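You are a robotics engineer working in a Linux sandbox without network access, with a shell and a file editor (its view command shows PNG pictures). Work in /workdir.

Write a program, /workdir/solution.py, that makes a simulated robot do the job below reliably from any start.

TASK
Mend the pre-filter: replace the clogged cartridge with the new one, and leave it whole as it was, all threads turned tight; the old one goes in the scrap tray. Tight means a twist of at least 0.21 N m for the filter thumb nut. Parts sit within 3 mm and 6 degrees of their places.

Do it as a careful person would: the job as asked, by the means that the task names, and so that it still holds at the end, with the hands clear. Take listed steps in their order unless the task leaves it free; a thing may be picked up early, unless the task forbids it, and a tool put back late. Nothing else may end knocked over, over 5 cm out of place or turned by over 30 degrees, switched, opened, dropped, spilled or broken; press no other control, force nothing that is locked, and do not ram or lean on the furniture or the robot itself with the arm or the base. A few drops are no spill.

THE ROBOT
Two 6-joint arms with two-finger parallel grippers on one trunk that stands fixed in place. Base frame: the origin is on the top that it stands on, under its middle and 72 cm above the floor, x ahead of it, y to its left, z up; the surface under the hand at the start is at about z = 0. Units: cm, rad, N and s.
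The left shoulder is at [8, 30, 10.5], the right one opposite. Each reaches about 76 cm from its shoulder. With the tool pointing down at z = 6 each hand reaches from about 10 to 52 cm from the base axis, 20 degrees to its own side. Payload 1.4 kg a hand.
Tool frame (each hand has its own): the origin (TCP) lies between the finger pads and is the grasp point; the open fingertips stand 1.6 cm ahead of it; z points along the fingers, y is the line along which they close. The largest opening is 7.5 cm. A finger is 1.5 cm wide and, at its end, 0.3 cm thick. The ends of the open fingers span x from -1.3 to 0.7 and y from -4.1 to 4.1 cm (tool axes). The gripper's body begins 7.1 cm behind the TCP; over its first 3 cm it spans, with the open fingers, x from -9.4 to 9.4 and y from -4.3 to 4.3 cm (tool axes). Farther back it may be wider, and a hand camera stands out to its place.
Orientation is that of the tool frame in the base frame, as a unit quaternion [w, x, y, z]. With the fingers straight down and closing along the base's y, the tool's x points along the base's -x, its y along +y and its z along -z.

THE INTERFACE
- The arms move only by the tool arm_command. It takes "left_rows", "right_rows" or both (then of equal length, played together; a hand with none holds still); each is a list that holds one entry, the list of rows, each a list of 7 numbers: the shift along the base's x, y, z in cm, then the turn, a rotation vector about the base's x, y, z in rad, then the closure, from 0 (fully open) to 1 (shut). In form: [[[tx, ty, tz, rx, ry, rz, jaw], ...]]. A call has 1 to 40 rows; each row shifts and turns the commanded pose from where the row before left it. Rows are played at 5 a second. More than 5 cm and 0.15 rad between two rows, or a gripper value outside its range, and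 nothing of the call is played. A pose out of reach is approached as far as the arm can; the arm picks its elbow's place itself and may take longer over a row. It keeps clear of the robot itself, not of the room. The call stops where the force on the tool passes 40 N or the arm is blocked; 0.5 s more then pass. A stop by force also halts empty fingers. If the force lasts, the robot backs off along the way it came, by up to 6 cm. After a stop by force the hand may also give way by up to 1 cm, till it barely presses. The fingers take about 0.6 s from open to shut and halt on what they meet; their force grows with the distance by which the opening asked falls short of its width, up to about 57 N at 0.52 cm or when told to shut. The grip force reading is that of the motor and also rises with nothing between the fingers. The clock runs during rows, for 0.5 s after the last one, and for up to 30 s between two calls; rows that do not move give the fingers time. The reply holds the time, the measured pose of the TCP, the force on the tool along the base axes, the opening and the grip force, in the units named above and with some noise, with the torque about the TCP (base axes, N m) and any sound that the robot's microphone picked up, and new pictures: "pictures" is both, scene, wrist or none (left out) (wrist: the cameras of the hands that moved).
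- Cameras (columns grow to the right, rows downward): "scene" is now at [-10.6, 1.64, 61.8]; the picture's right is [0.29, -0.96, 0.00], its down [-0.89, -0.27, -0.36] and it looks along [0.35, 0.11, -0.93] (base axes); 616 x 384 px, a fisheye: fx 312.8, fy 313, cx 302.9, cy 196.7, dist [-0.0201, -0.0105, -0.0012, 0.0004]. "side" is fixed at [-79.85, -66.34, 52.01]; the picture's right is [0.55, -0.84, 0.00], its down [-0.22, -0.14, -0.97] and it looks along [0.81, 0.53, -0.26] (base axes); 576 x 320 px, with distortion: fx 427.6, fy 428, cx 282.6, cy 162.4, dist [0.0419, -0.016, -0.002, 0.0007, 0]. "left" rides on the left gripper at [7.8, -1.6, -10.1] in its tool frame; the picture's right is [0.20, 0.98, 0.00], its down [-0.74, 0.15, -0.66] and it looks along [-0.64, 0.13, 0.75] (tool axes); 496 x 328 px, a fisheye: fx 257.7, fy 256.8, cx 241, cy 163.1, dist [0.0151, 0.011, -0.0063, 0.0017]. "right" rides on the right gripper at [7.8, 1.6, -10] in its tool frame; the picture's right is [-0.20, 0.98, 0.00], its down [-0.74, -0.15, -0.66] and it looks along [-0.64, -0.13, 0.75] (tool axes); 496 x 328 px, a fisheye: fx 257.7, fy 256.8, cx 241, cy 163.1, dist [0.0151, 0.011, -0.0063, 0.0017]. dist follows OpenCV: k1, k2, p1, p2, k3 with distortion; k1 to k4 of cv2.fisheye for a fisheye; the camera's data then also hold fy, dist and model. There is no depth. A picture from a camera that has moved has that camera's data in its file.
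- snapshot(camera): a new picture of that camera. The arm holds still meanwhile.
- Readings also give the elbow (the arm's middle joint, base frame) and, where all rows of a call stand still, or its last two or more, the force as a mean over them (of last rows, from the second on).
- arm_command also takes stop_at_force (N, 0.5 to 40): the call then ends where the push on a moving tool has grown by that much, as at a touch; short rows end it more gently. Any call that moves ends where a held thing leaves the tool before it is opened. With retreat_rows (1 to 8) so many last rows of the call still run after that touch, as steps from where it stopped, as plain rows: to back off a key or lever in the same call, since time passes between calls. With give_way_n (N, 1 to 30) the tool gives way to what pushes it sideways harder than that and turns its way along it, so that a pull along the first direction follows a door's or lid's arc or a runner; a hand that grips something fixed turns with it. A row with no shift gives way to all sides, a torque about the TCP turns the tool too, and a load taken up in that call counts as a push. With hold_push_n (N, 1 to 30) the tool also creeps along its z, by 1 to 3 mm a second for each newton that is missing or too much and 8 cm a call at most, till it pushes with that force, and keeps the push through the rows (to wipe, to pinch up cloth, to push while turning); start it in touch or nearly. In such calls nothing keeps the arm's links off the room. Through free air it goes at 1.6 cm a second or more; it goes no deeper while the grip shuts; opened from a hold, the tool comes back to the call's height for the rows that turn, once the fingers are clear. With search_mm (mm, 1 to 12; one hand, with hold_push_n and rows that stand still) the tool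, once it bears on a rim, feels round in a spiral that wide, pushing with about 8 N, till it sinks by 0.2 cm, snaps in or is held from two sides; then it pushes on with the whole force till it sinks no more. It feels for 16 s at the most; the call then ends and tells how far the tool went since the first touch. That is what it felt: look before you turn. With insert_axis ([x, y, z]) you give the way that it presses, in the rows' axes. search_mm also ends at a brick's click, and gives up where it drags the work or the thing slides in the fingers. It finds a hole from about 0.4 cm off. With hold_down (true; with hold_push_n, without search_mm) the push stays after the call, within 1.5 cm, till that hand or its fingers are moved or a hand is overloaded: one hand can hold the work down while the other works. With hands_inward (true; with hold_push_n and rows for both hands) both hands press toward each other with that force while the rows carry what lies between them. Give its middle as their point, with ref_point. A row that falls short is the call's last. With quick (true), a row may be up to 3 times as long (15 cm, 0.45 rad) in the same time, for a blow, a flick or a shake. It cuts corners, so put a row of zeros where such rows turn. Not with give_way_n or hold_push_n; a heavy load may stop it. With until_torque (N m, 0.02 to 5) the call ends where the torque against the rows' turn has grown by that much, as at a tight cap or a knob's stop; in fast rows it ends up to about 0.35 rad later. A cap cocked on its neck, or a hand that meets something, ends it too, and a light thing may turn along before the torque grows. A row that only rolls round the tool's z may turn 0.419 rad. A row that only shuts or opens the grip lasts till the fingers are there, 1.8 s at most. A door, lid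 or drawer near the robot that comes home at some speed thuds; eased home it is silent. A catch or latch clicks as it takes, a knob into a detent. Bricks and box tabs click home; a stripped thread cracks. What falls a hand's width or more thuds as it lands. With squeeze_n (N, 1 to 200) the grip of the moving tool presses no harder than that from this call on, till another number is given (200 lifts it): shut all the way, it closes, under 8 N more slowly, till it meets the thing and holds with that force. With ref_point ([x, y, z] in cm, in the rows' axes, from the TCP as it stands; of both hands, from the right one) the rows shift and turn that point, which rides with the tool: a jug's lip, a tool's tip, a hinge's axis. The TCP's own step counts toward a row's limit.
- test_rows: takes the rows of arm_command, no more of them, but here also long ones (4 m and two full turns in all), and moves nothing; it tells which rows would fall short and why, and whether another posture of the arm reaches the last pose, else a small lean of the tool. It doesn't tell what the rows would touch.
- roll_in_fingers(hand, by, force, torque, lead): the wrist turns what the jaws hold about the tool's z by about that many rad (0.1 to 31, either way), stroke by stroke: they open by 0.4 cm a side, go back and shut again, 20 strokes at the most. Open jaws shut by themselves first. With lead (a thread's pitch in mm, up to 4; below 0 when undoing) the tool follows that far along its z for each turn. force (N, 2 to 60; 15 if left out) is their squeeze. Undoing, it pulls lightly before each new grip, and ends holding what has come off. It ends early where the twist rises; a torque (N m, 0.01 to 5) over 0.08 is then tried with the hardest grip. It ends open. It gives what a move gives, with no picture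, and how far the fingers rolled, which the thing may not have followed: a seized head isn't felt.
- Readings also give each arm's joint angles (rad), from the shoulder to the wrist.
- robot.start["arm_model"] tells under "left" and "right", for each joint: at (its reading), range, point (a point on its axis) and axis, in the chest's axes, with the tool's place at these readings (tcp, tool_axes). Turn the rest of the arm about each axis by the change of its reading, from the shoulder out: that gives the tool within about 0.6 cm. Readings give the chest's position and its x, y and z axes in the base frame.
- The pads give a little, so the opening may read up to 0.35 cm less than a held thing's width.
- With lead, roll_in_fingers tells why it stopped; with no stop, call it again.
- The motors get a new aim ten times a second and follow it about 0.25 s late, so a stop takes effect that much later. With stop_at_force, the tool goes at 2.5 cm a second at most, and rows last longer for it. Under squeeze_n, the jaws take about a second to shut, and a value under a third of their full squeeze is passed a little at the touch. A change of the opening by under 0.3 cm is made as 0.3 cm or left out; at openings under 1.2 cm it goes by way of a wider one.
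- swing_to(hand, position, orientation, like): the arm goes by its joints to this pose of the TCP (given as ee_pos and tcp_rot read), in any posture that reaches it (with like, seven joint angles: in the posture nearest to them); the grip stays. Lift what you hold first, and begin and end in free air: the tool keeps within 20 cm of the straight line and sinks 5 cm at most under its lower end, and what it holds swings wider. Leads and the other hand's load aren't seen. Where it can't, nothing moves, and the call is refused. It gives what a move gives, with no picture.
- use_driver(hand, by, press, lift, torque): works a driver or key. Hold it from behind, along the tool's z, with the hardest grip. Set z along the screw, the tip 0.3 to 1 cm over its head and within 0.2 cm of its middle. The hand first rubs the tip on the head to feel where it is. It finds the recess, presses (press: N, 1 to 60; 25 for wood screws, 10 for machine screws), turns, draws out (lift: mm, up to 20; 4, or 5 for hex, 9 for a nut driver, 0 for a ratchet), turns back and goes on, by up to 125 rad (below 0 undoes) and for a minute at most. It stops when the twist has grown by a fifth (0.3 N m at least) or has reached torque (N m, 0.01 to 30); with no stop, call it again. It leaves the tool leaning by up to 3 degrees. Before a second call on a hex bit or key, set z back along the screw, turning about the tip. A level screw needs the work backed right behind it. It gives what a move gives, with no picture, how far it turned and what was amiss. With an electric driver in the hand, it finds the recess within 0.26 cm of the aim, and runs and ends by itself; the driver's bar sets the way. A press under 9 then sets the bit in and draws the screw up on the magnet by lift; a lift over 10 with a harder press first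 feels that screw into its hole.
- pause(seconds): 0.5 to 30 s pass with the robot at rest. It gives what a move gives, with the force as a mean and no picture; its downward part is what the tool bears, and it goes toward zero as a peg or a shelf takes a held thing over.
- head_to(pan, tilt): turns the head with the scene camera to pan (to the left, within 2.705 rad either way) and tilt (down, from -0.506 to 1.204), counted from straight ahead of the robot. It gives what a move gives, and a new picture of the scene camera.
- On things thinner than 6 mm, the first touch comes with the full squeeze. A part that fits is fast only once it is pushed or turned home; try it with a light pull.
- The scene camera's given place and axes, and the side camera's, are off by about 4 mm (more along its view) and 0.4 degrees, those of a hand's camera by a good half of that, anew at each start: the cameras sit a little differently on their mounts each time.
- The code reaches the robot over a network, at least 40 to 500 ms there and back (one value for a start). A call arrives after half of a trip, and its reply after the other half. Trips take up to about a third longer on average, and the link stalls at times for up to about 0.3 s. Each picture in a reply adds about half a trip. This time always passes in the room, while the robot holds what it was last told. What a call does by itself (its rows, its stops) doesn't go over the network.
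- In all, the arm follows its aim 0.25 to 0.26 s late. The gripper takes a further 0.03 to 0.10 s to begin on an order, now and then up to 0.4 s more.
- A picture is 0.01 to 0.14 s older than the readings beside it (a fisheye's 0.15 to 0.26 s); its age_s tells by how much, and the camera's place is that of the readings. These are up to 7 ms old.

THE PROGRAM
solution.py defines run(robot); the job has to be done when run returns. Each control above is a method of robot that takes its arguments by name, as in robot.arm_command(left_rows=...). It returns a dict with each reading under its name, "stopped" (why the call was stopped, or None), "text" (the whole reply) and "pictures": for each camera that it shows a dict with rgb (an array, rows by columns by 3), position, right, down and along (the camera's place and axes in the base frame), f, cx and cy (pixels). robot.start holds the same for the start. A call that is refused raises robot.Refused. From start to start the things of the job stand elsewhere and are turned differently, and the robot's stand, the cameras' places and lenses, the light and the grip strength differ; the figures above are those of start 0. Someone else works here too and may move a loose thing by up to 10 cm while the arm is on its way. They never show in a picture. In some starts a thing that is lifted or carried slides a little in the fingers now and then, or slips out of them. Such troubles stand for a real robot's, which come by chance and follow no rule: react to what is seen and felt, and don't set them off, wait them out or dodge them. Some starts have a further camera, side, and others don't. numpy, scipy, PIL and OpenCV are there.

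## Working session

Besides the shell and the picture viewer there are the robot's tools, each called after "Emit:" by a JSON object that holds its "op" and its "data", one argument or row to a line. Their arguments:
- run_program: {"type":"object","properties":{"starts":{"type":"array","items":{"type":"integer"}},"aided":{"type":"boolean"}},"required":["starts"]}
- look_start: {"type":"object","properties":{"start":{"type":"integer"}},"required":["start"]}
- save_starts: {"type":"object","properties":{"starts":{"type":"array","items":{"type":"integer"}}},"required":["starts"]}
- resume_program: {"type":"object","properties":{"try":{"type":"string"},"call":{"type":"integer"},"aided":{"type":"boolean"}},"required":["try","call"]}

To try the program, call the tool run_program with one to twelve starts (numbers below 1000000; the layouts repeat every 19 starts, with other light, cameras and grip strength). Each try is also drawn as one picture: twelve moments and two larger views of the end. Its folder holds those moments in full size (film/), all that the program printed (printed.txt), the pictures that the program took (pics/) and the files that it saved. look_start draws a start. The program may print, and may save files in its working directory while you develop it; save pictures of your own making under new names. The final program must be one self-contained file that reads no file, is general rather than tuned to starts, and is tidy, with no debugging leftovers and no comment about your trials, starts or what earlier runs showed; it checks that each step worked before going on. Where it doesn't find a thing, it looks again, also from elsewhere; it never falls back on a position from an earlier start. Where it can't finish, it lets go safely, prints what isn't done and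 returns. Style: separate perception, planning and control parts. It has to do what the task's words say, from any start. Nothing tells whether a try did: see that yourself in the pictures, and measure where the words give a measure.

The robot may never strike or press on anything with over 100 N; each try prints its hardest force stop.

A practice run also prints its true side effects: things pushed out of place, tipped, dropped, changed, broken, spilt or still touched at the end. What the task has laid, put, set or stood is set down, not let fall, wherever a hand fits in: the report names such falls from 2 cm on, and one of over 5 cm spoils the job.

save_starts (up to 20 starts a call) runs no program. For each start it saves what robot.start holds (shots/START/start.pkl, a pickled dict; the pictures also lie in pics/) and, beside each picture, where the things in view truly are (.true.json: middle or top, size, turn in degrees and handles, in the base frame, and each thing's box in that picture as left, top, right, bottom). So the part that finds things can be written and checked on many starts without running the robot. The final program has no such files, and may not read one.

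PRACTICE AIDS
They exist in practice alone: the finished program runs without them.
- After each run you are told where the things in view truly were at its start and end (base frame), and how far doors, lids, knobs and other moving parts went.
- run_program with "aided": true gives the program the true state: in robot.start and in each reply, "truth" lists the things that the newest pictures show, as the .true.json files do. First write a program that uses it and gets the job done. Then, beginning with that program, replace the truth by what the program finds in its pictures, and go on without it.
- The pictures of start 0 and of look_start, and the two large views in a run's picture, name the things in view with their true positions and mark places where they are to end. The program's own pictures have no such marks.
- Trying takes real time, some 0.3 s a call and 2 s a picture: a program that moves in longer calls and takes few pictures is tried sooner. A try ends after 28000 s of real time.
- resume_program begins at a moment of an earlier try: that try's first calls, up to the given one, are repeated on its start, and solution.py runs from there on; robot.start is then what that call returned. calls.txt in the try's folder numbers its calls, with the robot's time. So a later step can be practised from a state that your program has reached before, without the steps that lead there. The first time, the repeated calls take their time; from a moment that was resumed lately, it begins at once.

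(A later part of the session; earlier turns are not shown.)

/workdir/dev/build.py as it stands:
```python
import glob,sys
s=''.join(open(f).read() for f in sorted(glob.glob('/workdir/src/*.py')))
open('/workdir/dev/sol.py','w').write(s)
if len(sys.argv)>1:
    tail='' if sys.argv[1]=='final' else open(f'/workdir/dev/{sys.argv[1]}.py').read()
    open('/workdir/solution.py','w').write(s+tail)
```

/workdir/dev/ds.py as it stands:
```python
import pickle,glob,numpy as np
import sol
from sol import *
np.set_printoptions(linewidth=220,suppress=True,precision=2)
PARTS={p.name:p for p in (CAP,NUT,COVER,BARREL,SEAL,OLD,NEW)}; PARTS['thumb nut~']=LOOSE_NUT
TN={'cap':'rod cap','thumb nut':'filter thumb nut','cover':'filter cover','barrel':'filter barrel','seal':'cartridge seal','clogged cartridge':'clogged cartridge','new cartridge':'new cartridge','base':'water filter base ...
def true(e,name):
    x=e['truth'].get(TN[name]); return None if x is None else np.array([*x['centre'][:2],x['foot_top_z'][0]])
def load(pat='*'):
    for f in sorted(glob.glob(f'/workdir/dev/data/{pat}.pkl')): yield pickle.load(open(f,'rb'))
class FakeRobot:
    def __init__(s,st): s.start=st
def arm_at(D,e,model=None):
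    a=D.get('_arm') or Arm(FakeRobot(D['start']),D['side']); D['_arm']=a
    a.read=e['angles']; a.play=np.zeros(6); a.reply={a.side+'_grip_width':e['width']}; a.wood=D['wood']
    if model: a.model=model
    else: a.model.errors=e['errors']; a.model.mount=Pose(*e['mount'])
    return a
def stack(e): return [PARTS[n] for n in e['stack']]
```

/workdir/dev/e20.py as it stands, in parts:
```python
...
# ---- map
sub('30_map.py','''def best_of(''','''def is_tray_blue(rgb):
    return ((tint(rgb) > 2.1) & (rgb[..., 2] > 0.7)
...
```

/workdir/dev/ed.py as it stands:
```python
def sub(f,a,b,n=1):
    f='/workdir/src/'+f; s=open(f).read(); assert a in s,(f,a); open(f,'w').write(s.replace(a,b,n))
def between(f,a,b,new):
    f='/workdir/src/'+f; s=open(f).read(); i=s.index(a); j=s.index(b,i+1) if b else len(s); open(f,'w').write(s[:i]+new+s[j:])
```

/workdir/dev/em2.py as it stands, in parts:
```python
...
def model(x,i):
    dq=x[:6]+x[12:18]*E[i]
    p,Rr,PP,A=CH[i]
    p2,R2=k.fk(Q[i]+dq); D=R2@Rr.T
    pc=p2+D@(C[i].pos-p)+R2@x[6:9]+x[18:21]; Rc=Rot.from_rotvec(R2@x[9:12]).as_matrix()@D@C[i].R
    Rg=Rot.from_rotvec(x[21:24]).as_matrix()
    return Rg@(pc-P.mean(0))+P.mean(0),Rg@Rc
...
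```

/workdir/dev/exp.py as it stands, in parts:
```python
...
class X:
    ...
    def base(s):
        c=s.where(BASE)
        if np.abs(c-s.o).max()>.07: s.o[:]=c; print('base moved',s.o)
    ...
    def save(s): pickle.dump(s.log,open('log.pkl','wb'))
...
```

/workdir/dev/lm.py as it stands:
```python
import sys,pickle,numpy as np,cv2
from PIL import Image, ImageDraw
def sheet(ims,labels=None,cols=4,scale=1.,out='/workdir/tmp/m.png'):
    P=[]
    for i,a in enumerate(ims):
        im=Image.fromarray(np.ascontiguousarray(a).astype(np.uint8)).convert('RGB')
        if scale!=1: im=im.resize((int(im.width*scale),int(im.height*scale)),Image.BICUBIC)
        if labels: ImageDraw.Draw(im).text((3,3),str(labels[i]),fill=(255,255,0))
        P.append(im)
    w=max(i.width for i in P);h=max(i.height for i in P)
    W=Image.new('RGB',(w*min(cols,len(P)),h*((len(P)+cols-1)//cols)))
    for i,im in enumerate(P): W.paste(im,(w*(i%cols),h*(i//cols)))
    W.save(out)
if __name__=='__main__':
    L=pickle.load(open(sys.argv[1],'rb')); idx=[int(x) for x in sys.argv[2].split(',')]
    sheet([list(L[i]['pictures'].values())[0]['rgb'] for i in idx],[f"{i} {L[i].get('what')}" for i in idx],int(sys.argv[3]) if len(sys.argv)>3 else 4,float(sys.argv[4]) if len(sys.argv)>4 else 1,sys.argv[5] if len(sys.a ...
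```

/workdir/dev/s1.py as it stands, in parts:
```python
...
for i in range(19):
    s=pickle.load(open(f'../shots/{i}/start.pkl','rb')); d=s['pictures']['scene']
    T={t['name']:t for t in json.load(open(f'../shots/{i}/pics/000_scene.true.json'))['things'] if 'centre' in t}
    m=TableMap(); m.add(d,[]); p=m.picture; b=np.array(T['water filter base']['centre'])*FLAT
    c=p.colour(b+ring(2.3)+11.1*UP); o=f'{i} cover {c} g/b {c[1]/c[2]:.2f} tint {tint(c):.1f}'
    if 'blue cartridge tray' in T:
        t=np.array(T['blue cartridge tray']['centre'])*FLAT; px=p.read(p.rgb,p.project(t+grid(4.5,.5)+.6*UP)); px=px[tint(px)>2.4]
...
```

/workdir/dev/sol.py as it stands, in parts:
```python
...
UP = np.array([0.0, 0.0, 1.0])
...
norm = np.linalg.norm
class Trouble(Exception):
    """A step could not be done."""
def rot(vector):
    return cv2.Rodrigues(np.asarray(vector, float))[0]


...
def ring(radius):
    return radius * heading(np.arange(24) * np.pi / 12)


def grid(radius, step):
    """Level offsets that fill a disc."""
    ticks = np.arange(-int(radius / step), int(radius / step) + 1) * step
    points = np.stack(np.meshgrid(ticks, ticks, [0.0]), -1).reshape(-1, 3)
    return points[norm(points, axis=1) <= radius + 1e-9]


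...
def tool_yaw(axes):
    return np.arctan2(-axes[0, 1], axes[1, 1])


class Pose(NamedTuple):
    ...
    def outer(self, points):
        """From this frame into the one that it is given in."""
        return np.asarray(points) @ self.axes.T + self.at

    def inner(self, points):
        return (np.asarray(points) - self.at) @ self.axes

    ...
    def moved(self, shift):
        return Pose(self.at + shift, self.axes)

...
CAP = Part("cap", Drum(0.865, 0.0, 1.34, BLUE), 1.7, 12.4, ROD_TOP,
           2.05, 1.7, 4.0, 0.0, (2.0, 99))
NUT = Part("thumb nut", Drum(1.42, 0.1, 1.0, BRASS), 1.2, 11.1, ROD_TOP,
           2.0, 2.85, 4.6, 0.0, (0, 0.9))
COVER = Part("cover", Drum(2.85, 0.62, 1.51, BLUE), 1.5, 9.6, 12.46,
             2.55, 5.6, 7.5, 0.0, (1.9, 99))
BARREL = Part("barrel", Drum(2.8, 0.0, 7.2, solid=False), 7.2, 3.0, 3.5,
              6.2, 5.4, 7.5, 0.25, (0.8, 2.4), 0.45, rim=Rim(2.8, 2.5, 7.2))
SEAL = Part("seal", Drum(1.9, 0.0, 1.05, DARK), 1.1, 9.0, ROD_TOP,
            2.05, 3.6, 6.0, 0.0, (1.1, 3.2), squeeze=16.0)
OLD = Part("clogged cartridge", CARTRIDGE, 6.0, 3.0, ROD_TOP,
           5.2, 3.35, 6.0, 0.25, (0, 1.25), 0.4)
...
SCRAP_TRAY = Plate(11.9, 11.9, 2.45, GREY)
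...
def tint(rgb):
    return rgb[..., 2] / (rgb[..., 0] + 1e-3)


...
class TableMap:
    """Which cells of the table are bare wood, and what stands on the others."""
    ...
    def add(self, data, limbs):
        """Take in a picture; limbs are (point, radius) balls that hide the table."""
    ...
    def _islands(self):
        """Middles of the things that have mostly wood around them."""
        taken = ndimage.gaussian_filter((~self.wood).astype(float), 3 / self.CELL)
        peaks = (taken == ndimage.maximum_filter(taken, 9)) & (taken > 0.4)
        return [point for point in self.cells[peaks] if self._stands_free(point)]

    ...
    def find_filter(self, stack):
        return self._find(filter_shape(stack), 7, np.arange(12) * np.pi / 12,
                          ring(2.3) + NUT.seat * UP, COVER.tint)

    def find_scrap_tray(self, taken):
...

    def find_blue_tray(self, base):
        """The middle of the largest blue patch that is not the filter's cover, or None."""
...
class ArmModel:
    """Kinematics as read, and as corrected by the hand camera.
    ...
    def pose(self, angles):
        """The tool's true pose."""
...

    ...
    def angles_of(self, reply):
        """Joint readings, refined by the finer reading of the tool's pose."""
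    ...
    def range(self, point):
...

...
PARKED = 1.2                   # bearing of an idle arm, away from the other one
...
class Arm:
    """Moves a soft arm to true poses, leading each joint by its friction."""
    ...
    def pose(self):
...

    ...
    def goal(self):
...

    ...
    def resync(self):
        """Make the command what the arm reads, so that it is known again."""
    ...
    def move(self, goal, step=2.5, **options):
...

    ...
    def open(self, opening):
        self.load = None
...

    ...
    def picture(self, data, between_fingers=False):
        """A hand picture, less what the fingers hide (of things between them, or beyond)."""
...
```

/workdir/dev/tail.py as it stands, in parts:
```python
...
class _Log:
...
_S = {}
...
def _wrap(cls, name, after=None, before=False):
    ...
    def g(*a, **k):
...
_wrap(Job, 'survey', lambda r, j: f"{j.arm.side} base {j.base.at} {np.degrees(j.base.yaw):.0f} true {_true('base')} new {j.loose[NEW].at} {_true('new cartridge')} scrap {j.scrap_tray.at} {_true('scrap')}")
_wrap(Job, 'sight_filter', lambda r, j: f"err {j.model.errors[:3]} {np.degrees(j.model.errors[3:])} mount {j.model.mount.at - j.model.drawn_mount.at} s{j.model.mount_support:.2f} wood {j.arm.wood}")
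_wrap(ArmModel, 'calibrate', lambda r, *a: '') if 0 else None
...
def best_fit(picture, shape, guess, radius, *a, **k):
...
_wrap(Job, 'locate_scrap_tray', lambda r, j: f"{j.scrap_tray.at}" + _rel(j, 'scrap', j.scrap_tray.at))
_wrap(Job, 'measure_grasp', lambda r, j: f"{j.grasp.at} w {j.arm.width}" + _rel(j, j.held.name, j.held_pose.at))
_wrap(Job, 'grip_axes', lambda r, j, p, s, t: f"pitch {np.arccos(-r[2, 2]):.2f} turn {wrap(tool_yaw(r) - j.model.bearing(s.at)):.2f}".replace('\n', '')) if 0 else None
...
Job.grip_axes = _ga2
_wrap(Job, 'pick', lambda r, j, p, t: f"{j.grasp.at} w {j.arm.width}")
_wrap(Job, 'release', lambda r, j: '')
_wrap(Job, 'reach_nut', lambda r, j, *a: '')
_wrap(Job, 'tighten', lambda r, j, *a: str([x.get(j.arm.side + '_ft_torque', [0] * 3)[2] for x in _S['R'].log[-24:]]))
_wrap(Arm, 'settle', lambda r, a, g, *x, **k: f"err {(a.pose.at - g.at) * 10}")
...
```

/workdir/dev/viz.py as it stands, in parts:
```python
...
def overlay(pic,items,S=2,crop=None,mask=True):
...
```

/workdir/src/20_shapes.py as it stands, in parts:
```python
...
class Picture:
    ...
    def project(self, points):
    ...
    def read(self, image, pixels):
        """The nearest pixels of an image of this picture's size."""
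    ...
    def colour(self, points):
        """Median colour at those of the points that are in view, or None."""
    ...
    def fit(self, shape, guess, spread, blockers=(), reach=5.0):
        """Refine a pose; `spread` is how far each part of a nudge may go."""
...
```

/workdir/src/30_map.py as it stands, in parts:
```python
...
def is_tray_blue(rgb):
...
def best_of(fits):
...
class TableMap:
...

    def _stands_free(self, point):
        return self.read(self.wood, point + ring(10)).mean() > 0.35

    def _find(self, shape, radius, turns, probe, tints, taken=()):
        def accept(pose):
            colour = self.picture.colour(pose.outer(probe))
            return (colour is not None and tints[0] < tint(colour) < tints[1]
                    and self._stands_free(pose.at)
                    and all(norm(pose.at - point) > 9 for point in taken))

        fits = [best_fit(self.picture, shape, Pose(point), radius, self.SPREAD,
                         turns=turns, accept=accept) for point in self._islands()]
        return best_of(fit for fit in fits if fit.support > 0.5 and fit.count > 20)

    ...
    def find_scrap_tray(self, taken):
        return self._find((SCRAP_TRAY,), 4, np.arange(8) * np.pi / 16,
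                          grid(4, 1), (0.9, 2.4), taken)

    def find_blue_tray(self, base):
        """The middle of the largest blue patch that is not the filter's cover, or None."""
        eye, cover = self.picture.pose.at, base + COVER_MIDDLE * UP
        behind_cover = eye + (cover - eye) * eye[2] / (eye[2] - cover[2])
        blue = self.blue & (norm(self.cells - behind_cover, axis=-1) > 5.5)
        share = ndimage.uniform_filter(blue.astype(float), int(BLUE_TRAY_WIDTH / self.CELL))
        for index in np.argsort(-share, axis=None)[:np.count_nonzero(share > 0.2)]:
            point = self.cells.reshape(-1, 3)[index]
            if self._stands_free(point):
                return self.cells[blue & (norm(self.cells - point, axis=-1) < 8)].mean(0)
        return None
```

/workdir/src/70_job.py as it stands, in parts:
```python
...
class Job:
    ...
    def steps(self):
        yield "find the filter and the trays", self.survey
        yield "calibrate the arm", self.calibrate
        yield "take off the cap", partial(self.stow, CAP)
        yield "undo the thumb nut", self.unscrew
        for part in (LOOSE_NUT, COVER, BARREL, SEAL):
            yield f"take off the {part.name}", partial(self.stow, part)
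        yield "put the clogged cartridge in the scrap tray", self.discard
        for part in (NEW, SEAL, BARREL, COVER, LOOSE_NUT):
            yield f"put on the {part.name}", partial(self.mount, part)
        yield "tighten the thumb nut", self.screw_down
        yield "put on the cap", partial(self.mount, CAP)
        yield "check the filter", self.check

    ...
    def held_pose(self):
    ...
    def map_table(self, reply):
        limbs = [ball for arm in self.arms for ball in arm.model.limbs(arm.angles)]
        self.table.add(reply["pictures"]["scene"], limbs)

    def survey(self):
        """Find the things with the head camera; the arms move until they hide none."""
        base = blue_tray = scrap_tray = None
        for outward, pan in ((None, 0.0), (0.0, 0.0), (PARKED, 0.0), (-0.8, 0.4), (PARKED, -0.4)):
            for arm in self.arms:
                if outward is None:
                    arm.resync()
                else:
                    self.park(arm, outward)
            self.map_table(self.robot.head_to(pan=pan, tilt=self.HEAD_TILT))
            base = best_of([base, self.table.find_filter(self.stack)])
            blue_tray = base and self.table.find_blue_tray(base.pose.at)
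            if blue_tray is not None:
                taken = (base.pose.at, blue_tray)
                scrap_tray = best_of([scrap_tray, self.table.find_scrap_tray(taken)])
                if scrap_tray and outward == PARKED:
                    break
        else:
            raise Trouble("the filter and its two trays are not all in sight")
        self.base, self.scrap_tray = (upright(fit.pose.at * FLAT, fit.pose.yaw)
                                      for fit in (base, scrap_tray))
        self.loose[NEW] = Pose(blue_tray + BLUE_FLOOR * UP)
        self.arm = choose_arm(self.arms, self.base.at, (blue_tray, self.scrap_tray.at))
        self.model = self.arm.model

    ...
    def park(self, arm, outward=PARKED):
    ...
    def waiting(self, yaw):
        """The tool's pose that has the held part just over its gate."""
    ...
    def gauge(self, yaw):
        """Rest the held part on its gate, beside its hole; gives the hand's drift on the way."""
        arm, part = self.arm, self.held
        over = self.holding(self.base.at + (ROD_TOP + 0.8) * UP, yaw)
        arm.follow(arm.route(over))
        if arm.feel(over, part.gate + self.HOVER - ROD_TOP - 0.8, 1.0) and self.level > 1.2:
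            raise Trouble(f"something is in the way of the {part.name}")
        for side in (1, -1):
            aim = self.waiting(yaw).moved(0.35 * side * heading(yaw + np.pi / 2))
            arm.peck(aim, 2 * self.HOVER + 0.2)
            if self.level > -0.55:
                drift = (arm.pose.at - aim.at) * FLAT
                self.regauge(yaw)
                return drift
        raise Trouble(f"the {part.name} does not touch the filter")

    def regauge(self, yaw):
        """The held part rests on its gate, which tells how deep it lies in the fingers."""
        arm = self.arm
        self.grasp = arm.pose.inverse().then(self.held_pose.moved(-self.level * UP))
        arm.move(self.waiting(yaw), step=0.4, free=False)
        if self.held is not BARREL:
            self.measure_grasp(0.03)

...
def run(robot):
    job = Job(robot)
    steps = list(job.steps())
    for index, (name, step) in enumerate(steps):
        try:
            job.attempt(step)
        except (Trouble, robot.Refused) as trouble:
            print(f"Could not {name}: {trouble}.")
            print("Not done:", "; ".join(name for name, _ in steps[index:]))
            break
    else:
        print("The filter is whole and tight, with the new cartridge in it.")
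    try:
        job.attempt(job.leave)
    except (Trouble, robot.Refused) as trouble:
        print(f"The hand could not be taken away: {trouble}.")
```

```bash
cd /workdir/dev; python - <<'EOF'
from ed import *
sub('70_job.py','''        arm.move(self.waiting(yaw), step=0.4, free=False)
''','''        arm.move(arm.goal.moved((arm.pose.at[2] + self.HOVER - arm.goal.at[2]) * UP),
                 step=0.4, free=False)
''')
sub('70_job.py','def regauge(self, yaw):','def regauge(self):')
sub('70_job.py','self.regauge(yaw)','self.regauge()',2)
s=open('tail.py').read()
s=s.replace("_wrap(Job, 'sight_filter',","_wrap(Job, 'calibrate',")
s=s.replace("_wrap(Job, 'measure_grasp', lambda r, j:","_wrap(Job, 'measure_grasp', lambda r, j, *a:")
s=s.replace("_wrap(Job, 'pick', lambda r, j, p, t:","_wrap(Job, 'pick', lambda r, j, *a:")
s=s.replace("_wrap(Job, 'release', lambda r, j: '')","""_wrap(Job, 'release', lambda r, j: f"{[p.name[:3] for p in j.stack]} {list(j.loose.values())[-1].at if j.loose else ''}")
_wrap(Job, 'recover', lambda r, j: f"{[p.name[:3] for p in j.stack]} { {k.name[:3]: v.at for k, v in j.loose.items()} }")
_wrap(Job, 'slide_down', lambda r, j: f"rest {(j.held_pose.at[2] - j.held.seat) * 10:.1f} off {(j.held_pose.at - j.base.at)[:2] * 10}")
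_pe = Arm.peck
def _pe2(a, top, d):
    _pe(a, top, d); j = _S['job']; Y = rot(tool_yaw(top.axes) * UP)
    print(f"      #{len(_S['R'].log) - 1} peck level {j.level * 10:.1f} off {((j.held_pose.at - j.base.at) @ Y)[:2] * 10} drift {((a.pose.at - top.at) @ Y)[:2] * 10} F {a.reply[a.side + '_contact_force']} w {a.width}")
Arm.peck = _pe2
_ti = Trouble.__init__
def _ti2(s, *a): _ti(s, *a); print(f"!! #{len(_S['R'].log) - 1} t={_S['R'].t} TROUBLE", *a)
Trouble.__init__ = _ti2
_sh = see_held
def see_held(picture, part, guess, unsure):
    f = picture.fit(part.shape, guess, np.array([0.3, 0.08, unsure, 0.01, 0.02, 0.0]))
    print(f"      held fit d {guess.inner(f.pose.at) * 10} s{f.support:.2f} n{f.count}")
    return _sh(picture, part, guess, unsure)""")
s=s.replace("""_wrap(Job, 'tighten', lambda r, j, *a: str([x.get(j.arm.side + '_ft_torque', [0] * 3)[2] for x in _S['R'].log[-24:]]))""","""_wrap(Job, 'tighten', lambda r, j, *a: ' '.join(str(int(100 * x.get(j.arm.side + '_ft_torque', [0] * 3)[2])) for x in _S['R'].log[-24:]))""")
open('tail.py','w').write(s)
EOF
python build.py tail; cat > t20.py <<'EOF'
import pickle,json,time
from ds import *
from viz import *
st=[OLD,SEAL,BARREL,COVER,NUT,CAP]
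def rep(lab,m,T):
    b=m.find_filter(st); t=b and m.find_blue_tray(b.pose.at); s=m.find_scrap_tray((b.pose.at,t)) if t is not None else None
    print(lab,None if b is None else (b.pose.at-T['water filter base'])[:2],None if t is None else (t-T['new cartridge'])[:2],None if s is None else (s.pose.at-T['scrap tray'])[:2],m.blue.sum()/4)
for i in range(19):
    s=pickle.load(open(f'../shots/{i}/start.pkl','rb')); d=s['pictures']['scene']
    T={t['name']:np.array(t['centre']) for t in json.load(open(f'../shots/{i}/pics/000_scene.true.json'))['things'] if 'centre' in t}
    T.setdefault('new cartridge',T.get('blue cartridge tray',np.full(3,np.nan)))
    limbs=[]
    for side in('left','right'): M=ArmModel(s,side); limbs+=M.limbs(M.angles_of(s))
    m=TableMap(); m.add(d,limbs); rep(i,m,T)
for i in (19,20,23,24,25,26,28,29,30,34,35,37):
    L=pickle.load(open(f'../runs/014_start{i}/log.pkl','rb')); T={}
    for r in L[:16]:
        for t in r.get('truth') or []:
            if 'centre' in t: T.setdefault(t['name'],np.array(t['centre']))
    T.setdefault('new cartridge',T.get('blue cartridge tray',np.full(3,np.nan)))
    Ms=[ArmModel(L[0],s) for s in ('left','right')]; m=TableMap(); n=0
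    for r in L[:16]:
        if 'scene' in (r.get('pictures') or {}):
            m.add(r['pictures']['scene'],[b for M in Ms for b in M.limbs(M.angles_of(r))]); n+=1
            if n==3: rep(i,m,T)
    del L
EOF
python t20.py; cat > b2.py <<'EOF'
from ds import *
for D in load('014_*'):
    for e in D['pics']:
        if e['part']=='barrel':
            a=arm_at(D,e); pic=a.picture(e['data']); g=Pose(e['loose']['barrel'][0])
            f=best_fit(pic,BARREL.shape,g,2.5,np.array([.5,.5,.15,.01,.01,0])); print(D['st'],f.pose.at-g.at,round(f.support,2),f.count,round(float(tint(pic.colour(f.pose.outer(BARREL.top_ring)))),2)); break
EOF
python b2.py
```

```text
0 [-0.49  0.12] [-0.99 -0.36] [-0.43  0.52] 183.25
1 [ 0.23 -0.12] [-28.49   2.89] None 256.5
2 [0.03 0.45] [-0.22 -0.08] [0.23 0.55] 210.5
3 [ 0.75 -0.01] [ 0.38 -0.89] [0.6  0.27] 178.25
4 [-0.45  0.68] [-0.8   0.69] [-0.3   0.69] 84.75
5 [-0.14 -0.04] [-0.53 -0.4 ] [-0.18 -0.07] 138.5
6 [0.13 0.37] [ 0.2  -0.34] [0.04 0.35] 159.25
7 [-0.06 -0.13] [-0.36 -0.33] [-0.17  0.03] 190.0
8 [0.08 0.35] [-0.16 -0.26] [0.19 0.61] 156.75
9 [ 0.4  -0.75] [ 3.   -2.62] [ 0.19 -0.69] 88.75
10 [ 0.09 -0.31] [ 22.11 -31.7 ] [-0.11 -0.2 ] 59.75
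11 [0.25 0.52] [-0.06  0.47] [0.09 0.75] 185.75
12 [0.7  0.46] [ 0.52 -0.4 ] [0.73 0.34] 120.0
13 [-0.94  0.58] [-1.22  0.57] [-1.    0.73] 137.75
14 [0.27 0.53] None None 60.5
15 [-0.06 -0.11] [-0.37 -0.24] [-0.08 -0.35] 122.5
16 [-0.08  0.43] [-0.49  0.02] [-0.03  0.49] 190.25
17 [0.66 0.42] [ 0.71 -0.92] [0.55 0.8 ] 217.25
18 [-0.21 -0.29] [-0.41 -1.37] [-0.53 -0.01] 161.25
19 [ 0.53 -0.  ] [ 0.2  -0.01] [ 0.44 -0.68] 198.5
20 [0.37 0.07] [0.25 0.44] None 320.5
23 [0.15 0.47] [-0.34  0.19] None 117.0
24 [ 0.25 -0.22] [-0.14 -0.38] [ 0.26 -0.4 ] 255.0
25 [0.48 0.16] [ 0.31 -0.1 ] [0.52 0.01] 207.25
26 [ 0.44 -0.44] [ 0.16 -1.15] [ 0.27 -0.26] 150.25
28 [-0.06  0.05] [-27.44 -41.16] [-0.11  0.46] 295.0
29 [0.72 0.54] [-24.93 -43.28] [0.49 0.48] 222.0
30 [0.22 0.01] [-0.27 -0.32] [ 0.1  -0.02] 137.0
34 [-0.14  0.34] [-0.54 -0.08] [-0.2   0.39] 204.0
35 [0.97 0.09] [ 0.57 -0.05] [ 0.68 -0.42] 211.75
37 [0.36 0.35] [0.03 0.3 ] [0.61 0.03] 239.75
19 [ 0.09 -0.1  -0.46] 0.83 163 1.24
23 [-0.01 -0.02 -0.06] 0.77 165 1.28
24 [-0.2  -0.39 -0.17] 0.86 172 1.33
26 [-0.   -0.06 -0.18] 0.88 163 1.39
37 [ 0.06 -0.16 -0.17] 0.85 166 1.27
```

```bash
cd /workdir/dev; cat > t21.py <<'EOF'
import pickle,json,time
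from ds import *
from viz import *
from PIL import Image
ims=[]
def im(m):
    a=np.clip(m.picture.read(m.picture.rgb,m.picture.project(m.cells))*(150,115,70),0,255).astype(np.uint8); b=a.copy(); b[m.blue]=(255,0,255)
    return np.hstack([a[::-1,::-1],b[::-1,::-1]])
for i in (1,10,14):
    s=pickle.load(open(f'../shots/{i}/start.pkl','rb')); m=TableMap(); m.add(s['pictures']['scene'],[]); ims.append(im(m))
for i in (20,28,29):
    L=pickle.load(open(f'../runs/014_start{i}/log.pkl','rb')); m=TableMap(); n=0
    for r in L[:16]:
        if 'scene' in (r.get('pictures') or {}):
            m.add(r['pictures']['scene'],[]); n+=1
            if n==3: ims.append(im(m)); break
Image.fromarray(np.hstack([np.vstack(ims[:3]),np.vstack(ims[3:])])).save('../tmp/m.png')
EOF
python t21.py
```

```text
(no output)
```

View /workdir/tmp/m.png

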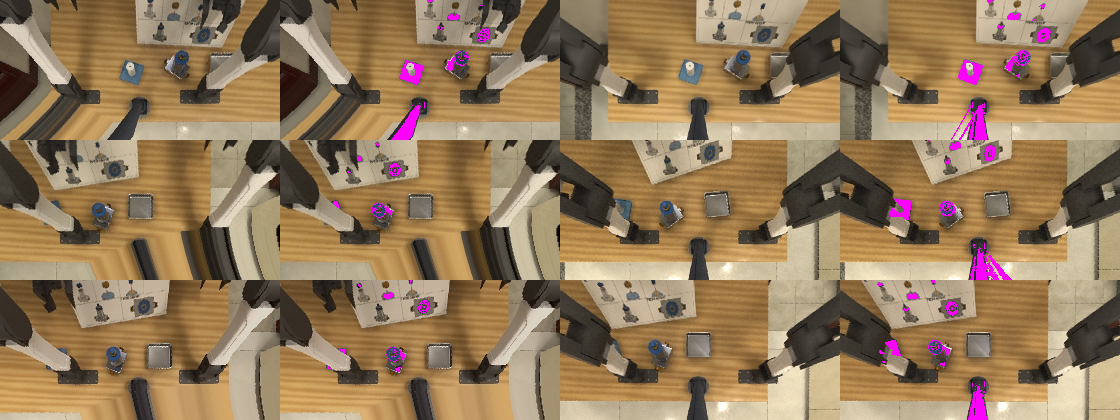

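```bash
cd /workdir/dev; python - <<'EOF'
from ed import *
sub('30_map.py','''that is not the filter's cover, or None''','''off the filter and the trunk, or None''')
sub('30_map.py','''        blue = self.blue & (norm(self.cells - behind_cover, axis=-1) > 5.5)
''','''        blue = (self.blue & (self.cells[..., 0] > 5) & (norm(self.cells - base, axis=-1) > 8)
                & (norm(self.cells - behind_cover, axis=-1) > 5.5))
''')
EOF
python build.py tail; cat > t22.py <<'EOF'
import pickle,json,time
from ds import *
st=[OLD,SEAL,BARREL,COVER,NUT,CAP]
for i in (19,20,23,24,25,26,28,29,30,34,35,37):
    L=pickle.load(open(f'../runs/014_start{i}/log.pkl','rb')); T={}
    for r in L[:16]:
        for t in r.get('truth') or []:
            if 'centre' in t: T.setdefault(t['name'],np.array(t['centre']))
    T.setdefault('new cartridge',T.get('blue cartridge tray',np.full(3,np.nan)))
    Ms=[ArmModel(L[0],s) for s in ('left','right')]; m=TableMap(); o=f'{i}'; b=None
    for r in L[:16]:
        if 'scene' in (r.get('pictures') or {}):
            m.add(r['pictures']['scene'],[b for M in Ms for b in M.limbs(M.angles_of(r))])
            b=best_of([b,m.find_filter(st)]); t=b and m.find_blue_tray(b.pose.at); s=m.find_scrap_tray((b.pose.at,t)) if t is not None else None
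            o+=f" | {None if t is None else np.round((t-T['new cartridge'])[:2],1)} {None if s is None else (np.round((s.pose.at-T['scrap tray'])[:2],1),round(float(s.support),2))}".replace('array','')
    blue=m.blue&(m.cells[...,0]>5)&(norm(m.cells-b.pose.at,axis=-1)>10); sh=ndimage.uniform_filter(blue.astype(float),20)
    pk=(sh==ndimage.maximum_filter(sh,15))&(sh>.15); c={}
    for p,v in zip(m.cells[pk],sh[pk]): c[tuple((p[:2]//12).tolist())]=f"{p[:2]} {v:.2f}/{m.read(m.wood,p+ring(10)).mean():.2f}"
    print(o,'\n     ',*c.values())
    del L
EOF
python t22.py
```

```text
19 | [ 0.2 -0.1] (([ 0.3, -0.6]), 0.55) | [ 0.2 -0. ] (([ 0.4, -0.4]), 0.59) | [ 0.2 -0. ] (([ 0.4, -0.7]), 0.6) 
      [21.  24.5] 0.71/1.00 [43.5 -8. ] 0.28/0.25 [52.5  8.5] 0.29/0.00
20 | [0.1 0.5] None | [0.2 0.5] None | [0.2 0.4] None | [0.3 0.4] (([-12.8,  66.2]), 0.51) | [0.3 0.4] None 
      [19.  5.] 0.73/1.00 [ 39.  -30.5] 0.36/0.21 [ 45. -15.] 0.24/0.00
23 | [-0.8  0.2] (([-0.2,  0.3]), 0.81) | [-0.4  0.2] None | [-0.3  0.2] None 
      [12.5  6.5] 0.70/0.88
24 | [-0.1 -0.5] (([ 0.2, -0.3]), 0.73) | [-0.1 -0.3] (([ 0.3, -0.2]), 0.72) | [-0.1 -0.4] (([ 0.3, -0.4]), 0.72) 
      [19. 24.] 0.73/0.88 [44.  -4.5] 0.29/0.25 [53.5 12.5] 0.23/0.00
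25 | [ 0.6 -0.6] (([0.4, 0.1]), 0.7) | [ 0.4 -0.2] (([ 0.4, -0. ]), 0.73) | [ 0.3 -0.1] (([0.5, 0. ]), 0.73) 
      [21.  30.5] 0.72/0.83 [ 46.5 -14. ] 0.27/0.25
26 | [ 0.1 -1.5] (([ 0. , -0.9]), 0.83) | [ 0.1 -1.2] (([ 0.2, -0.2]), 0.87) | [ 0.2 -1.2] (([ 0.3, -0.3]), 0.86) 
      [17.5 19. ] 0.70/0.92 [ 39.5 -14.5] 0.27/0.25 [46.5  2. ] 0.15/0.04
28 | [ 2.2 -2. ] (([-0.6,  0.7]), 0.92) | [ 0.7 -0.4] (([-0.1,  0.5]), 0.87) | [ 0.4 -0.5] (([-0.1,  0.5]), 0.87) | [ 0.4 -0.5] (([-0.4,  0.6]), 0.89) | [ 0.5 -0.5] (([0. , 0.2]), 0.82) 
      [20.5 39.5] 0.66/0.79 [49.5 -3. ] 0.36/0.25 [54.5 11.5] 0.34/0.00 [54.5 14.5] 0.34/0.00
29 | [ 22.7 -30.3] (([0.5, 0.6]), 0.74) | [ 2.9 -0.5] (([0.6, 0.6]), 0.75) | [ 2.7 -0.3] (([0.5, 0.5]), 0.79) | [ 2.7 -0.2] (([0.1, 0.9]), 0.82) | [ 2.8 -0.6] (([0.7, 0.2]), 0.66) 
      [22.  44.5] 0.44/0.75 [42.  15.5] 0.34/0.25 [44.  35.5] 0.23/0.08 [50.  35.5] 0.18/0.04
30 | [-0.4 -0.5] (([ 0.1, -0.1]), 0.76) | [-0.3 -0.3] (([0.1, 0.1]), 0.79) | [-0.3 -0.3] (([ 0.1, -0. ]), 0.75) 
      [20.5 20. ] 0.74/1.00 [ 47.5 -24.5] 0.29/0.25 [ 47.5 -22. ] 0.29/0.21 [ 48.  -24.5] 0.29/0.21 [ 48. -22.] 0.29/0.21
34 | [-0.7 -0.1] (([-0.4,  0.4]), 0.87) | [-0.5 -0.1] (([-0.3,  0.4]), 0.87) | [-0.5 -0.1] (([-0.2,  0.4]), 0.91) 
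      [21. 26.] 0.68/1.00 [ 42.5 -13.5] 0.24/0.21 [47.5  2.5] 0.17/0.04 [48.5  2.5] 0.17/0.08
35 | [ 0.6 -0.2] (([ 0.9, -0.6]), 0.54) | [ 0.6 -0. ] (([ 0.7, -0.8]), 0.57) | [ 0.6 -0. ] (([ 0.7, -0.4]), 0.56) 
      [21. 26.] 0.71/1.00 [ 47.5 -14. ] 0.26/0.29 [54.5 -0.5] 0.31/0.08 [54.5  3.5] 0.31/0.00
37 | [ 0.3 -0.2] (([ 0.5, -0.2]), 0.63) | [0.  0.3] (([ 0.6, -0. ]), 0.62) | [0.  0.3] (([0.6, 0. ]), 0.65) 
      [21.5 31. ] 0.73/0.88 [ 46.5 -12.5] 0.30/0.25 [ 46.5 -10. ] 0.30/0.25 [54.   7.5] 0.31/0.00
```

```bash
cd /workdir/dev; head -3 ../runs/014_start20/printed.txt | cut -c1-250; cat > t23.py <<'EOF'
import pickle,json,time
from ds import *
from viz import *
from PIL import Image
rows=[]
for i in (20,23):
    L=pickle.load(open(f'../runs/014_start{i}/log.pkl','rb')); ims=[]
    Ms=[ArmModel(L[0],s) for s in ('left','right')]; m=TableMap()
    for r in L[:16]:
        if 'scene' in (r.get('pictures') or {}):
            m.add(r['pictures']['scene'],[b for M in Ms for b in M.limbs(M.angles_of(r))])
            im=overlay(m.picture,[],1); p=m.picture.project(np.array([20,-35,0.])).astype(int); x=min(max(p[0]-110,0),616-220); y=max(p[1]-100,0)
            ims.append(im[y:y+200,x:x+220])
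    print(i,[ (t['name'],t['centre']) for t in L[0]['truth'] if t['name']=='scrap tray'],m._islands())
    while len(ims)<5: ims.append(ims[0]*0)
    rows.append(np.hstack(ims))
Image.fromarray(np.vstack(rows)).save('../tmp/m.png')
EOF
python t23.py; python - <<'EOF'
import json
for i in range(19):
    T={t['name']:t['centre'] for t in json.load(open(f'/workdir/shots/{i}/pics/000_scene.true.json'))['things'] if 'centre' in t}
    print(i,*[T.get(n,[0,0])[:2] for n in ('water filter base','blue cartridge tray','scrap tray')],end='; ')
EOF
```

```text
== #1 t=0.0 survey 
   #14 t=48.7 survey  -> None right base [ 19.77 -18.06   0.  ] 60 true [ 19.3 -18.1   0. ] new [18.22  4.41  0.5 ] [18.   4.   0.5] scrap [ 7.66 26.24 -0.  ] [ 20.5 -40.    0. ]
== #15 t=48.7 calibrate 
0 [14.1, 8.5] [19.8, 23.6] [22.9, -19.2]; 1 [19.3, -18.1] [18.0, 4.0] [20.5, -40.0]; 2 [17.2, 9.6] [20.5, 30.0] [20.5, -20.0]; 3 [15.3, 9.9] [20.4, 29.9] [21.6, -19.4]; 4 [24.0, 31.3] [12.1, 5.8] [9.5, 50.0]; 5 [11.4, 2.6] [18.2, 23.5] [20.9, -18.6]; 6 [9.6, 14.1] [19.8, 29.8] [23.0, -18.9]; 7 [18.2, -4.3] [16.5, 19.3] [21.7, -24.3]; 8 [15.7, 12.7] [20.2, 29.4] [20.5, -20.0]; 9 [15.4, 13.5] [19.6, 39.1] [21.6, -9.1]; 10 [15.0, 17.7] [17.8, 44.0] [20.5, 0.0]; 11 [18.5, 1.8] [19.9, 19.7] [25.8, -28.5]; 12 [19.6, 11.3] [19.9, 30.2] [20.5, -20.0]; 13 [16.0, 5.7] [18.8, 24.6] [20.5, -20.0]; 14 [13.1, 10.6] [14.7, 40.3] [15.5, -10.0]; 15 [17.0, -8.5] [20.5, 25.0] [21.9, -24.4]; 16 [17.3, 2.4] [19.7, 25.1] [23.2, -24.4]; 17 [18.7, 2.7] [20.5, 30.0] [20.5, -20.0]; 18 [13.2, 10.5] [20.5, 30.0] [25.5, -21.6]; Traceback (most recent call last):
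  File "/workdir/dev/t23.py", line 14, in <module>
    print(i,[ (t['name'],t['centre']) for t in L[0]['truth'] if t['name']=='scrap tray'],m._islands())
                         ~^^^^^^^^^^
KeyError: 'centre'
```

View /workdir/tmp/m.png

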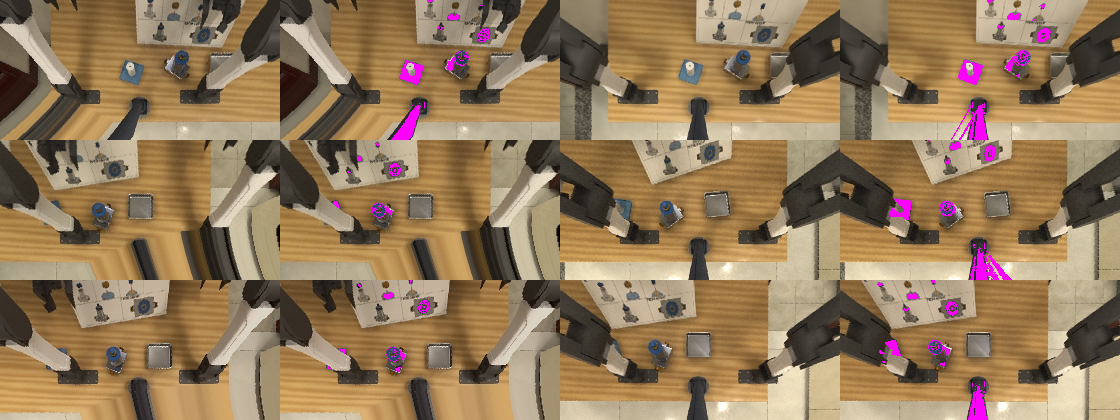

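```bash
cd /workdir/dev; sed -i "s/    print(i,\[ (t.*/    print(i,m._islands())/" t23.py; python t23.py
```

```text
20 [array([-1.,  1.,  0.]), array([ 6. , 24.5,  0. ]), array([  8.5, -35. ,   0. ]), array([19. ,  4.5,  0. ]), array([ 20. , -41.5,   0. ]), array([ 22.5, -19. ,   0. ]), array([ 48.5, -70. ,   0. ])]
23 [array([-15. , -24.5,   0. ]), array([-15.,   0.,   0.]), array([-0.5,  0.5,  0. ]), array([  5.5, -24.5,   0. ]), array([ 6., 32.,  0.]), array([10., 52.,  0.]), array([12.5,  6. ,  0. ]), array([26.5, 34. ,  0. ])]Traceback (most recent call last):
  File "/workdir/dev/t23.py", line 16, in <module>
    rows.append(np.hstack(ims))
                ~~~~~~~~~^^^^^
    return _nx.concatenate(arrs, 1, dtype=dtype, casting=casting)
           ~~~~~~~~~~~~~~~^^^^^^^^^^^^^^^^^^^^^^^^^^^^^^^^^^^^^^^
ValueError: all the input array dimensions except for the concatenation axis must match exactly, but along dimension 0, the array at index 0 has size 16 and the array at index 1 has size 200
```

View /workdir/tmp/m.png

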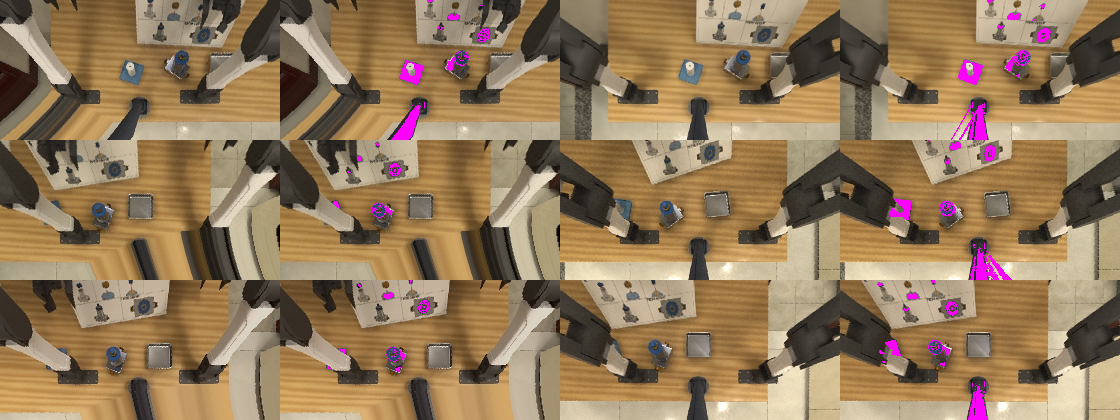

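```bash
cd /workdir/dev; sed -i "s/np.array(\[20,-35,0.\])/np.array([20,-40,0.] if i==20 else [10,48,0.])/; s/y=max(p\[1\]-100,0)/y=min(max(p[1]-100,0),184)/; s/print(i,m._islands())/pass/" t23.py; python t23.py && echo ok
```

```text
ok
```

View /workdir/tmp/m.png

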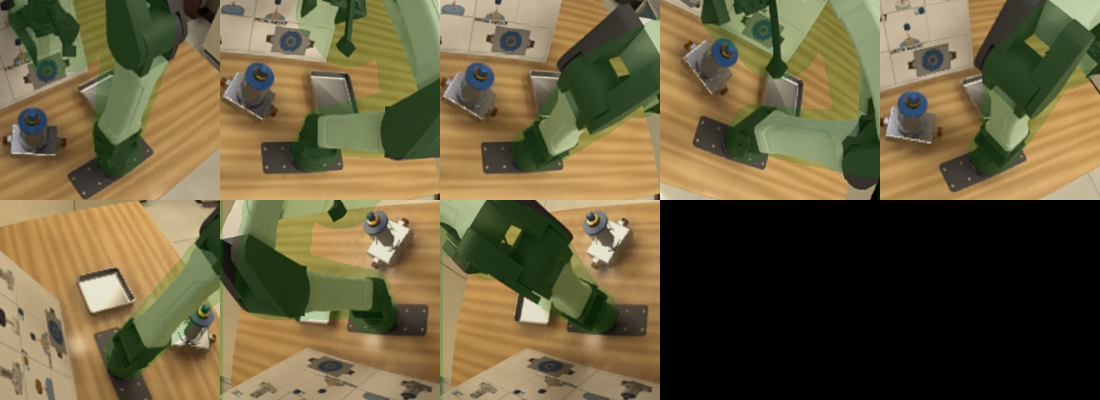

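```bash
cd /workdir/dev; cat > t24.py <<'EOF'
import pickle
from ds import *
from viz import *
L=pickle.load(open(f'../runs/014_start20/log.pkl','rb')); ims=[]
Ms=[ArmModel(L[0],s) for s in ('left','right')]; m=TableMap()
for r in L[:16]:
    if 'scene' in (r.get('pictures') or {}):
        m.add(r['pictures']['scene'],[b for M in Ms for b in M.limbs(M.angles_of(r))])
        f=best_fit(m.picture,(SCRAP_TRAY,),Pose(np.array([20,-41.5,0])),4,m.SPREAD,turns=np.arange(8)*np.pi/16)
        c=m.picture.colour(f.pose.outer(grid(4,1)))
        print(f.pose.at,round(f.pose.yaw,2),round(f.support,2),f.count,c is not None and tint(c),m.read(m.wood,f.pose.at+ring(10)).mean(),[p for p in m._islands() if p[1]<-30])
print([t for r in L[:16] for t in r.get('truth') or [] if t['name']=='scrap tray'][-1])
EOF
python t24.py
```

```text
[ 21.02 -39.97   0.02] 1.53 0.89 11 1.7894953 0.4583333333333333 [array([ 10., -35.,   0.]), array([ 20.5, -43.5,   0. ])]
[ 19.38 -40.05   0.03] -0.01 0.78 18 1.7079309 0.7083333333333334 [array([  9.5, -35. ,   0. ]), array([ 19. , -41.5,   0. ])]
[ 21.2  -40.02  -0.03] -0.03 0.96 15 1.6923131 0.6666666666666666 [array([  8.5, -35. ,   0. ]), array([ 20. , -41.5,   0. ]), array([ 44., -70.,   0.])]
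[ 21.37 -40.27   0.03] 1.46 0.8 13 1.7404037 0.6666666666666666 [array([  8.5, -35. ,   0. ]), array([ 20., -42.,   0.])]
[ 21.19 -40.04  -0.03] -0.02 0.96 12 1.7131412 0.6666666666666666 [array([  8.5, -35. ,   0. ]), array([ 20. , -41.5,   0. ]), array([ 48.5, -70. ,   0. ])]
{'name': 'scrap tray', 'centre': [20.5, -40.0, 1.3], 'size': [12.0, 12.0, 2.5], 'yaw': -90.0, 'tilt': 0, 'foot_top_z': [0.0, 2.5]}
```

```bash
cd /workdir/dev; python - <<'EOF'
from ed import *
sub('30_map.py','fit.support > 0.5 and fit.count > 20)','fit.support > 0.5 and fit.count > 9)')
sub('30_map.py','''    def _stands_free(self, point):
        return self.read(self.wood, point + ring(10)).mean() > 0.35''','''    def _stands_free(self, point):
        return self.read(self.wood, point + ring(10)).mean() > 0.42''')
between('70_job.py','        base = blue_tray = scrap_tray = None','        else:\n            raise Trouble("the filter and its two','''        base = blue_tray = scrap_tray = None
        robot_feet = [np.zeros(3)] + [arm.model.foot for arm in self.arms]
        for outward in self.head_views():
            base = best_of([base, self.table.find_filter(self.stack)])
            taken = robot_feet + ([base.pose.at] if base else [])
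            scrap_tray = best_of([scrap_tray, self.table.find_scrap_tray(taken)])
            blue_tray = base and self.table.find_blue_tray(base.pose.at)
            if blue_tray is not None and scrap_tray and outward == PARKED:
                break
''')
sub('70_job.py','''    def survey(self):''','''    def head_views(self):
        """Add pictures to the map, with the arms at different bearings; yields these."""
        self.map_table(self.robot.snapshot(camera="scene"))
        yield None
        for arm in self.arms:
            arm.resync()
        for outward, pan in ((0.0, 0.0), (PARKED, 0.0), (-0.8, 0.4), (PARKED, -0.4)):
            for arm in self.arms:
                self.park(arm, outward)
            self.map_table(self.robot.head_to(pan=pan, tilt=self.HEAD_TILT))
            yield outward

    def survey(self):''')
sub('30_map.py','''                    and self._stands_free(pose.at)
''','''                    and not is_tray_blue(colour) and self._stands_free(pose.at)
''') if 0 else None
sub('30_map.py','grid(4, 1), (0.9, 2.4), taken)','grid(4, 1), (0.9, 2.1), taken)')
EOF
python build.py tail; cat > t25.py <<'EOF'
import pickle,json,time
from ds import *
st=[OLD,SEAL,BARREL,COVER,NUT,CAP]
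def f(x,t): return None if x is None else f"{np.round((x.pose.at-t)[:2],1)} {x.support:.2f}/{x.count}"
for i in range(19):
    s=pickle.load(open(f'../shots/{i}/start.pkl','rb')); d=s['pictures']['scene']
    T={t['name']:np.array(t['centre']) for t in json.load(open(f'../shots/{i}/pics/000_scene.true.json'))['things'] if 'centre' in t}
    Ms=[ArmModel(s,x) for x in ('left','right')]; m=TableMap(); m.add(d,[b for M in Ms for b in M.limbs(M.angles_of(s))])
    b=m.find_filter(st); x=m.find_scrap_tray([np.zeros(3)]+[M.foot for M in Ms]+[b.pose.at])
    print(i,f(x,T['scrap tray']),round(float(tint(m.picture.colour(T['scrap tray']+grid(4,1)))),2),end='; ')
print()
for i in (20,23,28,29,35):
    L=pickle.load(open(f'../runs/014_start{i}/log.pkl','rb')); T={}
    for r in L[:16]:
        for t in r.get('truth') or []:
            if 'centre' in t: T.setdefault(t['name'],np.array(t['centre']))
    Ms=[ArmModel(L[0],s) for s in ('left','right')]; m=TableMap(); o=f'{i}'; b=None
    for r in L[:16]:
        if 'scene' in (r.get('pictures') or {}):
            m.add(r['pictures']['scene'],[b for M in Ms for b in M.limbs(M.angles_of(r))])
            b=best_of([b,m.find_filter(st)]); x=m.find_scrap_tray([np.zeros(3)]+[M.foot for M in Ms]+[b.pose.at])
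            o+=f" | {f(b,T['water filter base'])} {f(x,T['scrap tray'])}"
    print(o)
EOF
python t25.py
```

```text
0 [-0.4  0.5] 0.82/36 1.63; Traceback (most recent call last):
  File "/workdir/dev/t25.py", line 10, in <module>
    print(i,f(x,T['scrap tray']),round(float(tint(m.picture.colour(T['scrap tray']+grid(4,1)))),2),end='; ')
                                             ~~~~^^^^^^^^^^^^^^^^^^^^^^^^^^^^^^^^^^^^^^^^^^^^^
  File "/workdir/dev/sol.py", line 513, in tint
    return rgb[..., 2] / (rgb[..., 0] + 1e-3)
           ~~~^^^^^^^^
TypeError: 'NoneType' object is not subscriptable
```

```bash
cd /workdir/dev; sed -i "s/round(float(tint(m.picture.colour(T\['scrap tray'\]+grid(4,1)))),2)/(lambda c: c is not None and round(float(tint(c)),2))(m.picture.colour(T['scrap tray']+grid(4,1)))/" t25.py; python t25.py
```

```text
0 [-0.4  0.5] 0.82/36 1.63; 1 None False; 2 [0.2 0.5] 0.74/36 1.67; 3 [0.6 0.3] 0.87/36 1.66; Traceback (most recent call last):
  File "/workdir/dev/t25.py", line 9, in <module>
    b=m.find_filter(st); x=m.find_scrap_tray([np.zeros(3)]+[M.foot for M in Ms]+[b.pose.at])
                                                                                 ^^^^^^
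AttributeError: 'NoneType' object has no attribute 'pose'
```

```bash
cd /workdir/dev; python - <<'EOF'
from ed import *
sub('30_map.py','''    def _stands_free(self, point):
        return self.read(self.wood, point + ring(10)).mean() > 0.42''','''    def _stands_free(self, point, share=0.35):
        return self.read(self.wood, point + ring(10)).mean() > share''')
sub('30_map.py','''            if self._stands_free(point):
                return self.cells[blue''','''            if self._stands_free(point, 0.5):
                return self.cells[blue''')
EOF
python build.py tail; python t25.py
```

```text
0 [-0.4  0.5] 0.82/36 1.63; 1 None False; 2 [0.2 0.5] 0.74/36 1.67; 3 [0.6 0.3] 0.87/36 1.66; 4 [-0.3  0.7] 0.73/32 1.75; 5 [-0.2 -0.1] 0.84/36 1.61; 6 [0.  0.4] 0.72/36 1.7; 7 [-0.2  0. ] 0.80/36 1.73; 8 [0.2 0.6] 0.81/36 1.65; 9 [ 0.2 -0.7] 0.84/36 1.66; 10 [-0.1 -0.2] 0.65/36 1.8; 11 [0.1 0.8] 0.80/30 1.66; 12 [0.7 0.3] 0.74/36 1.57; 13 [-1.   0.7] 0.87/36 1.7; 14 [0.3 0.4] 0.69/40 1.78; 15 [-0.1 -0.4] 0.78/36 1.71; 16 [-0.   0.5] 0.74/36 1.7; 17 [0.5 0.8] 0.88/36 1.62; 18 [-0.5 -0. ] 0.80/36 1.71; 
20 | [0.3 0.3] 0.83/77 [0.6 0. ] 0.88/11 | [0.4 0.1] 0.83/77 [ 0.6 -0.1] 0.79/20 | [0.4 0.1] 0.83/77 [ 0.7 -0. ] 0.96/15 | [0.4 0.1] 0.83/77 [ 0.9 -0.3] 0.80/13 | [0.5 0. ] 0.83/77 [ 0.7 -0. ] 0.96/12
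23 | [-0.3  0.3] 0.88/25 [-0.2  0.3] 0.81/32 | [0.2 0.4] 0.85/60 None | [0.2 0.5] 0.83/69 [0.1 0.9] 0.85/15
28 | [-0.5  0.3] 0.80/80 [-0.6  0.7] 0.92/36 | [-0.1  0. ] 0.81/81 [-0.1  0.5] 0.87/36 | [-0.1  0.1] 0.82/81 [-0.1  0.5] 0.87/36 | [-0.1  0.1] 0.82/81 [-0.4  0.6] 0.89/36 | [-0.1  0.1] 0.82/81 [0.  0.2] 0.82/36
29 | [0.7 0.6] 0.82/78 [0.5 0.6] 0.74/40 | [0.7 0.5] 0.83/78 [0.6 0.6] 0.75/40 | [0.7 0.5] 0.85/78 [0.5 0.5] 0.79/40 | [0.7 0.5] 0.85/78 [0.1 0.9] 0.82/40 | [0.9 0.1] 0.86/78 [0.7 0.2] 0.66/40
35 | [0.8 0.1] 0.77/79 [ 0.9 -0.6] 0.54/36 | [0.9 0.1] 0.79/78 [ 0.7 -0.8] 0.57/36 | [1.  0.1] 0.80/78 [ 0.7 -0.4] 0.56/36
```

```bash
cd /workdir/dev; python - <<'EOF'
from ed import *
sub('30_map.py','fit.support > 0.5 and fit.count > 9)','fit.support > 0.45 and fit.count > 9)')
EOF
python build.py tail; cp ../solution.py data/sol_015.py
```

```text
(no output)
```

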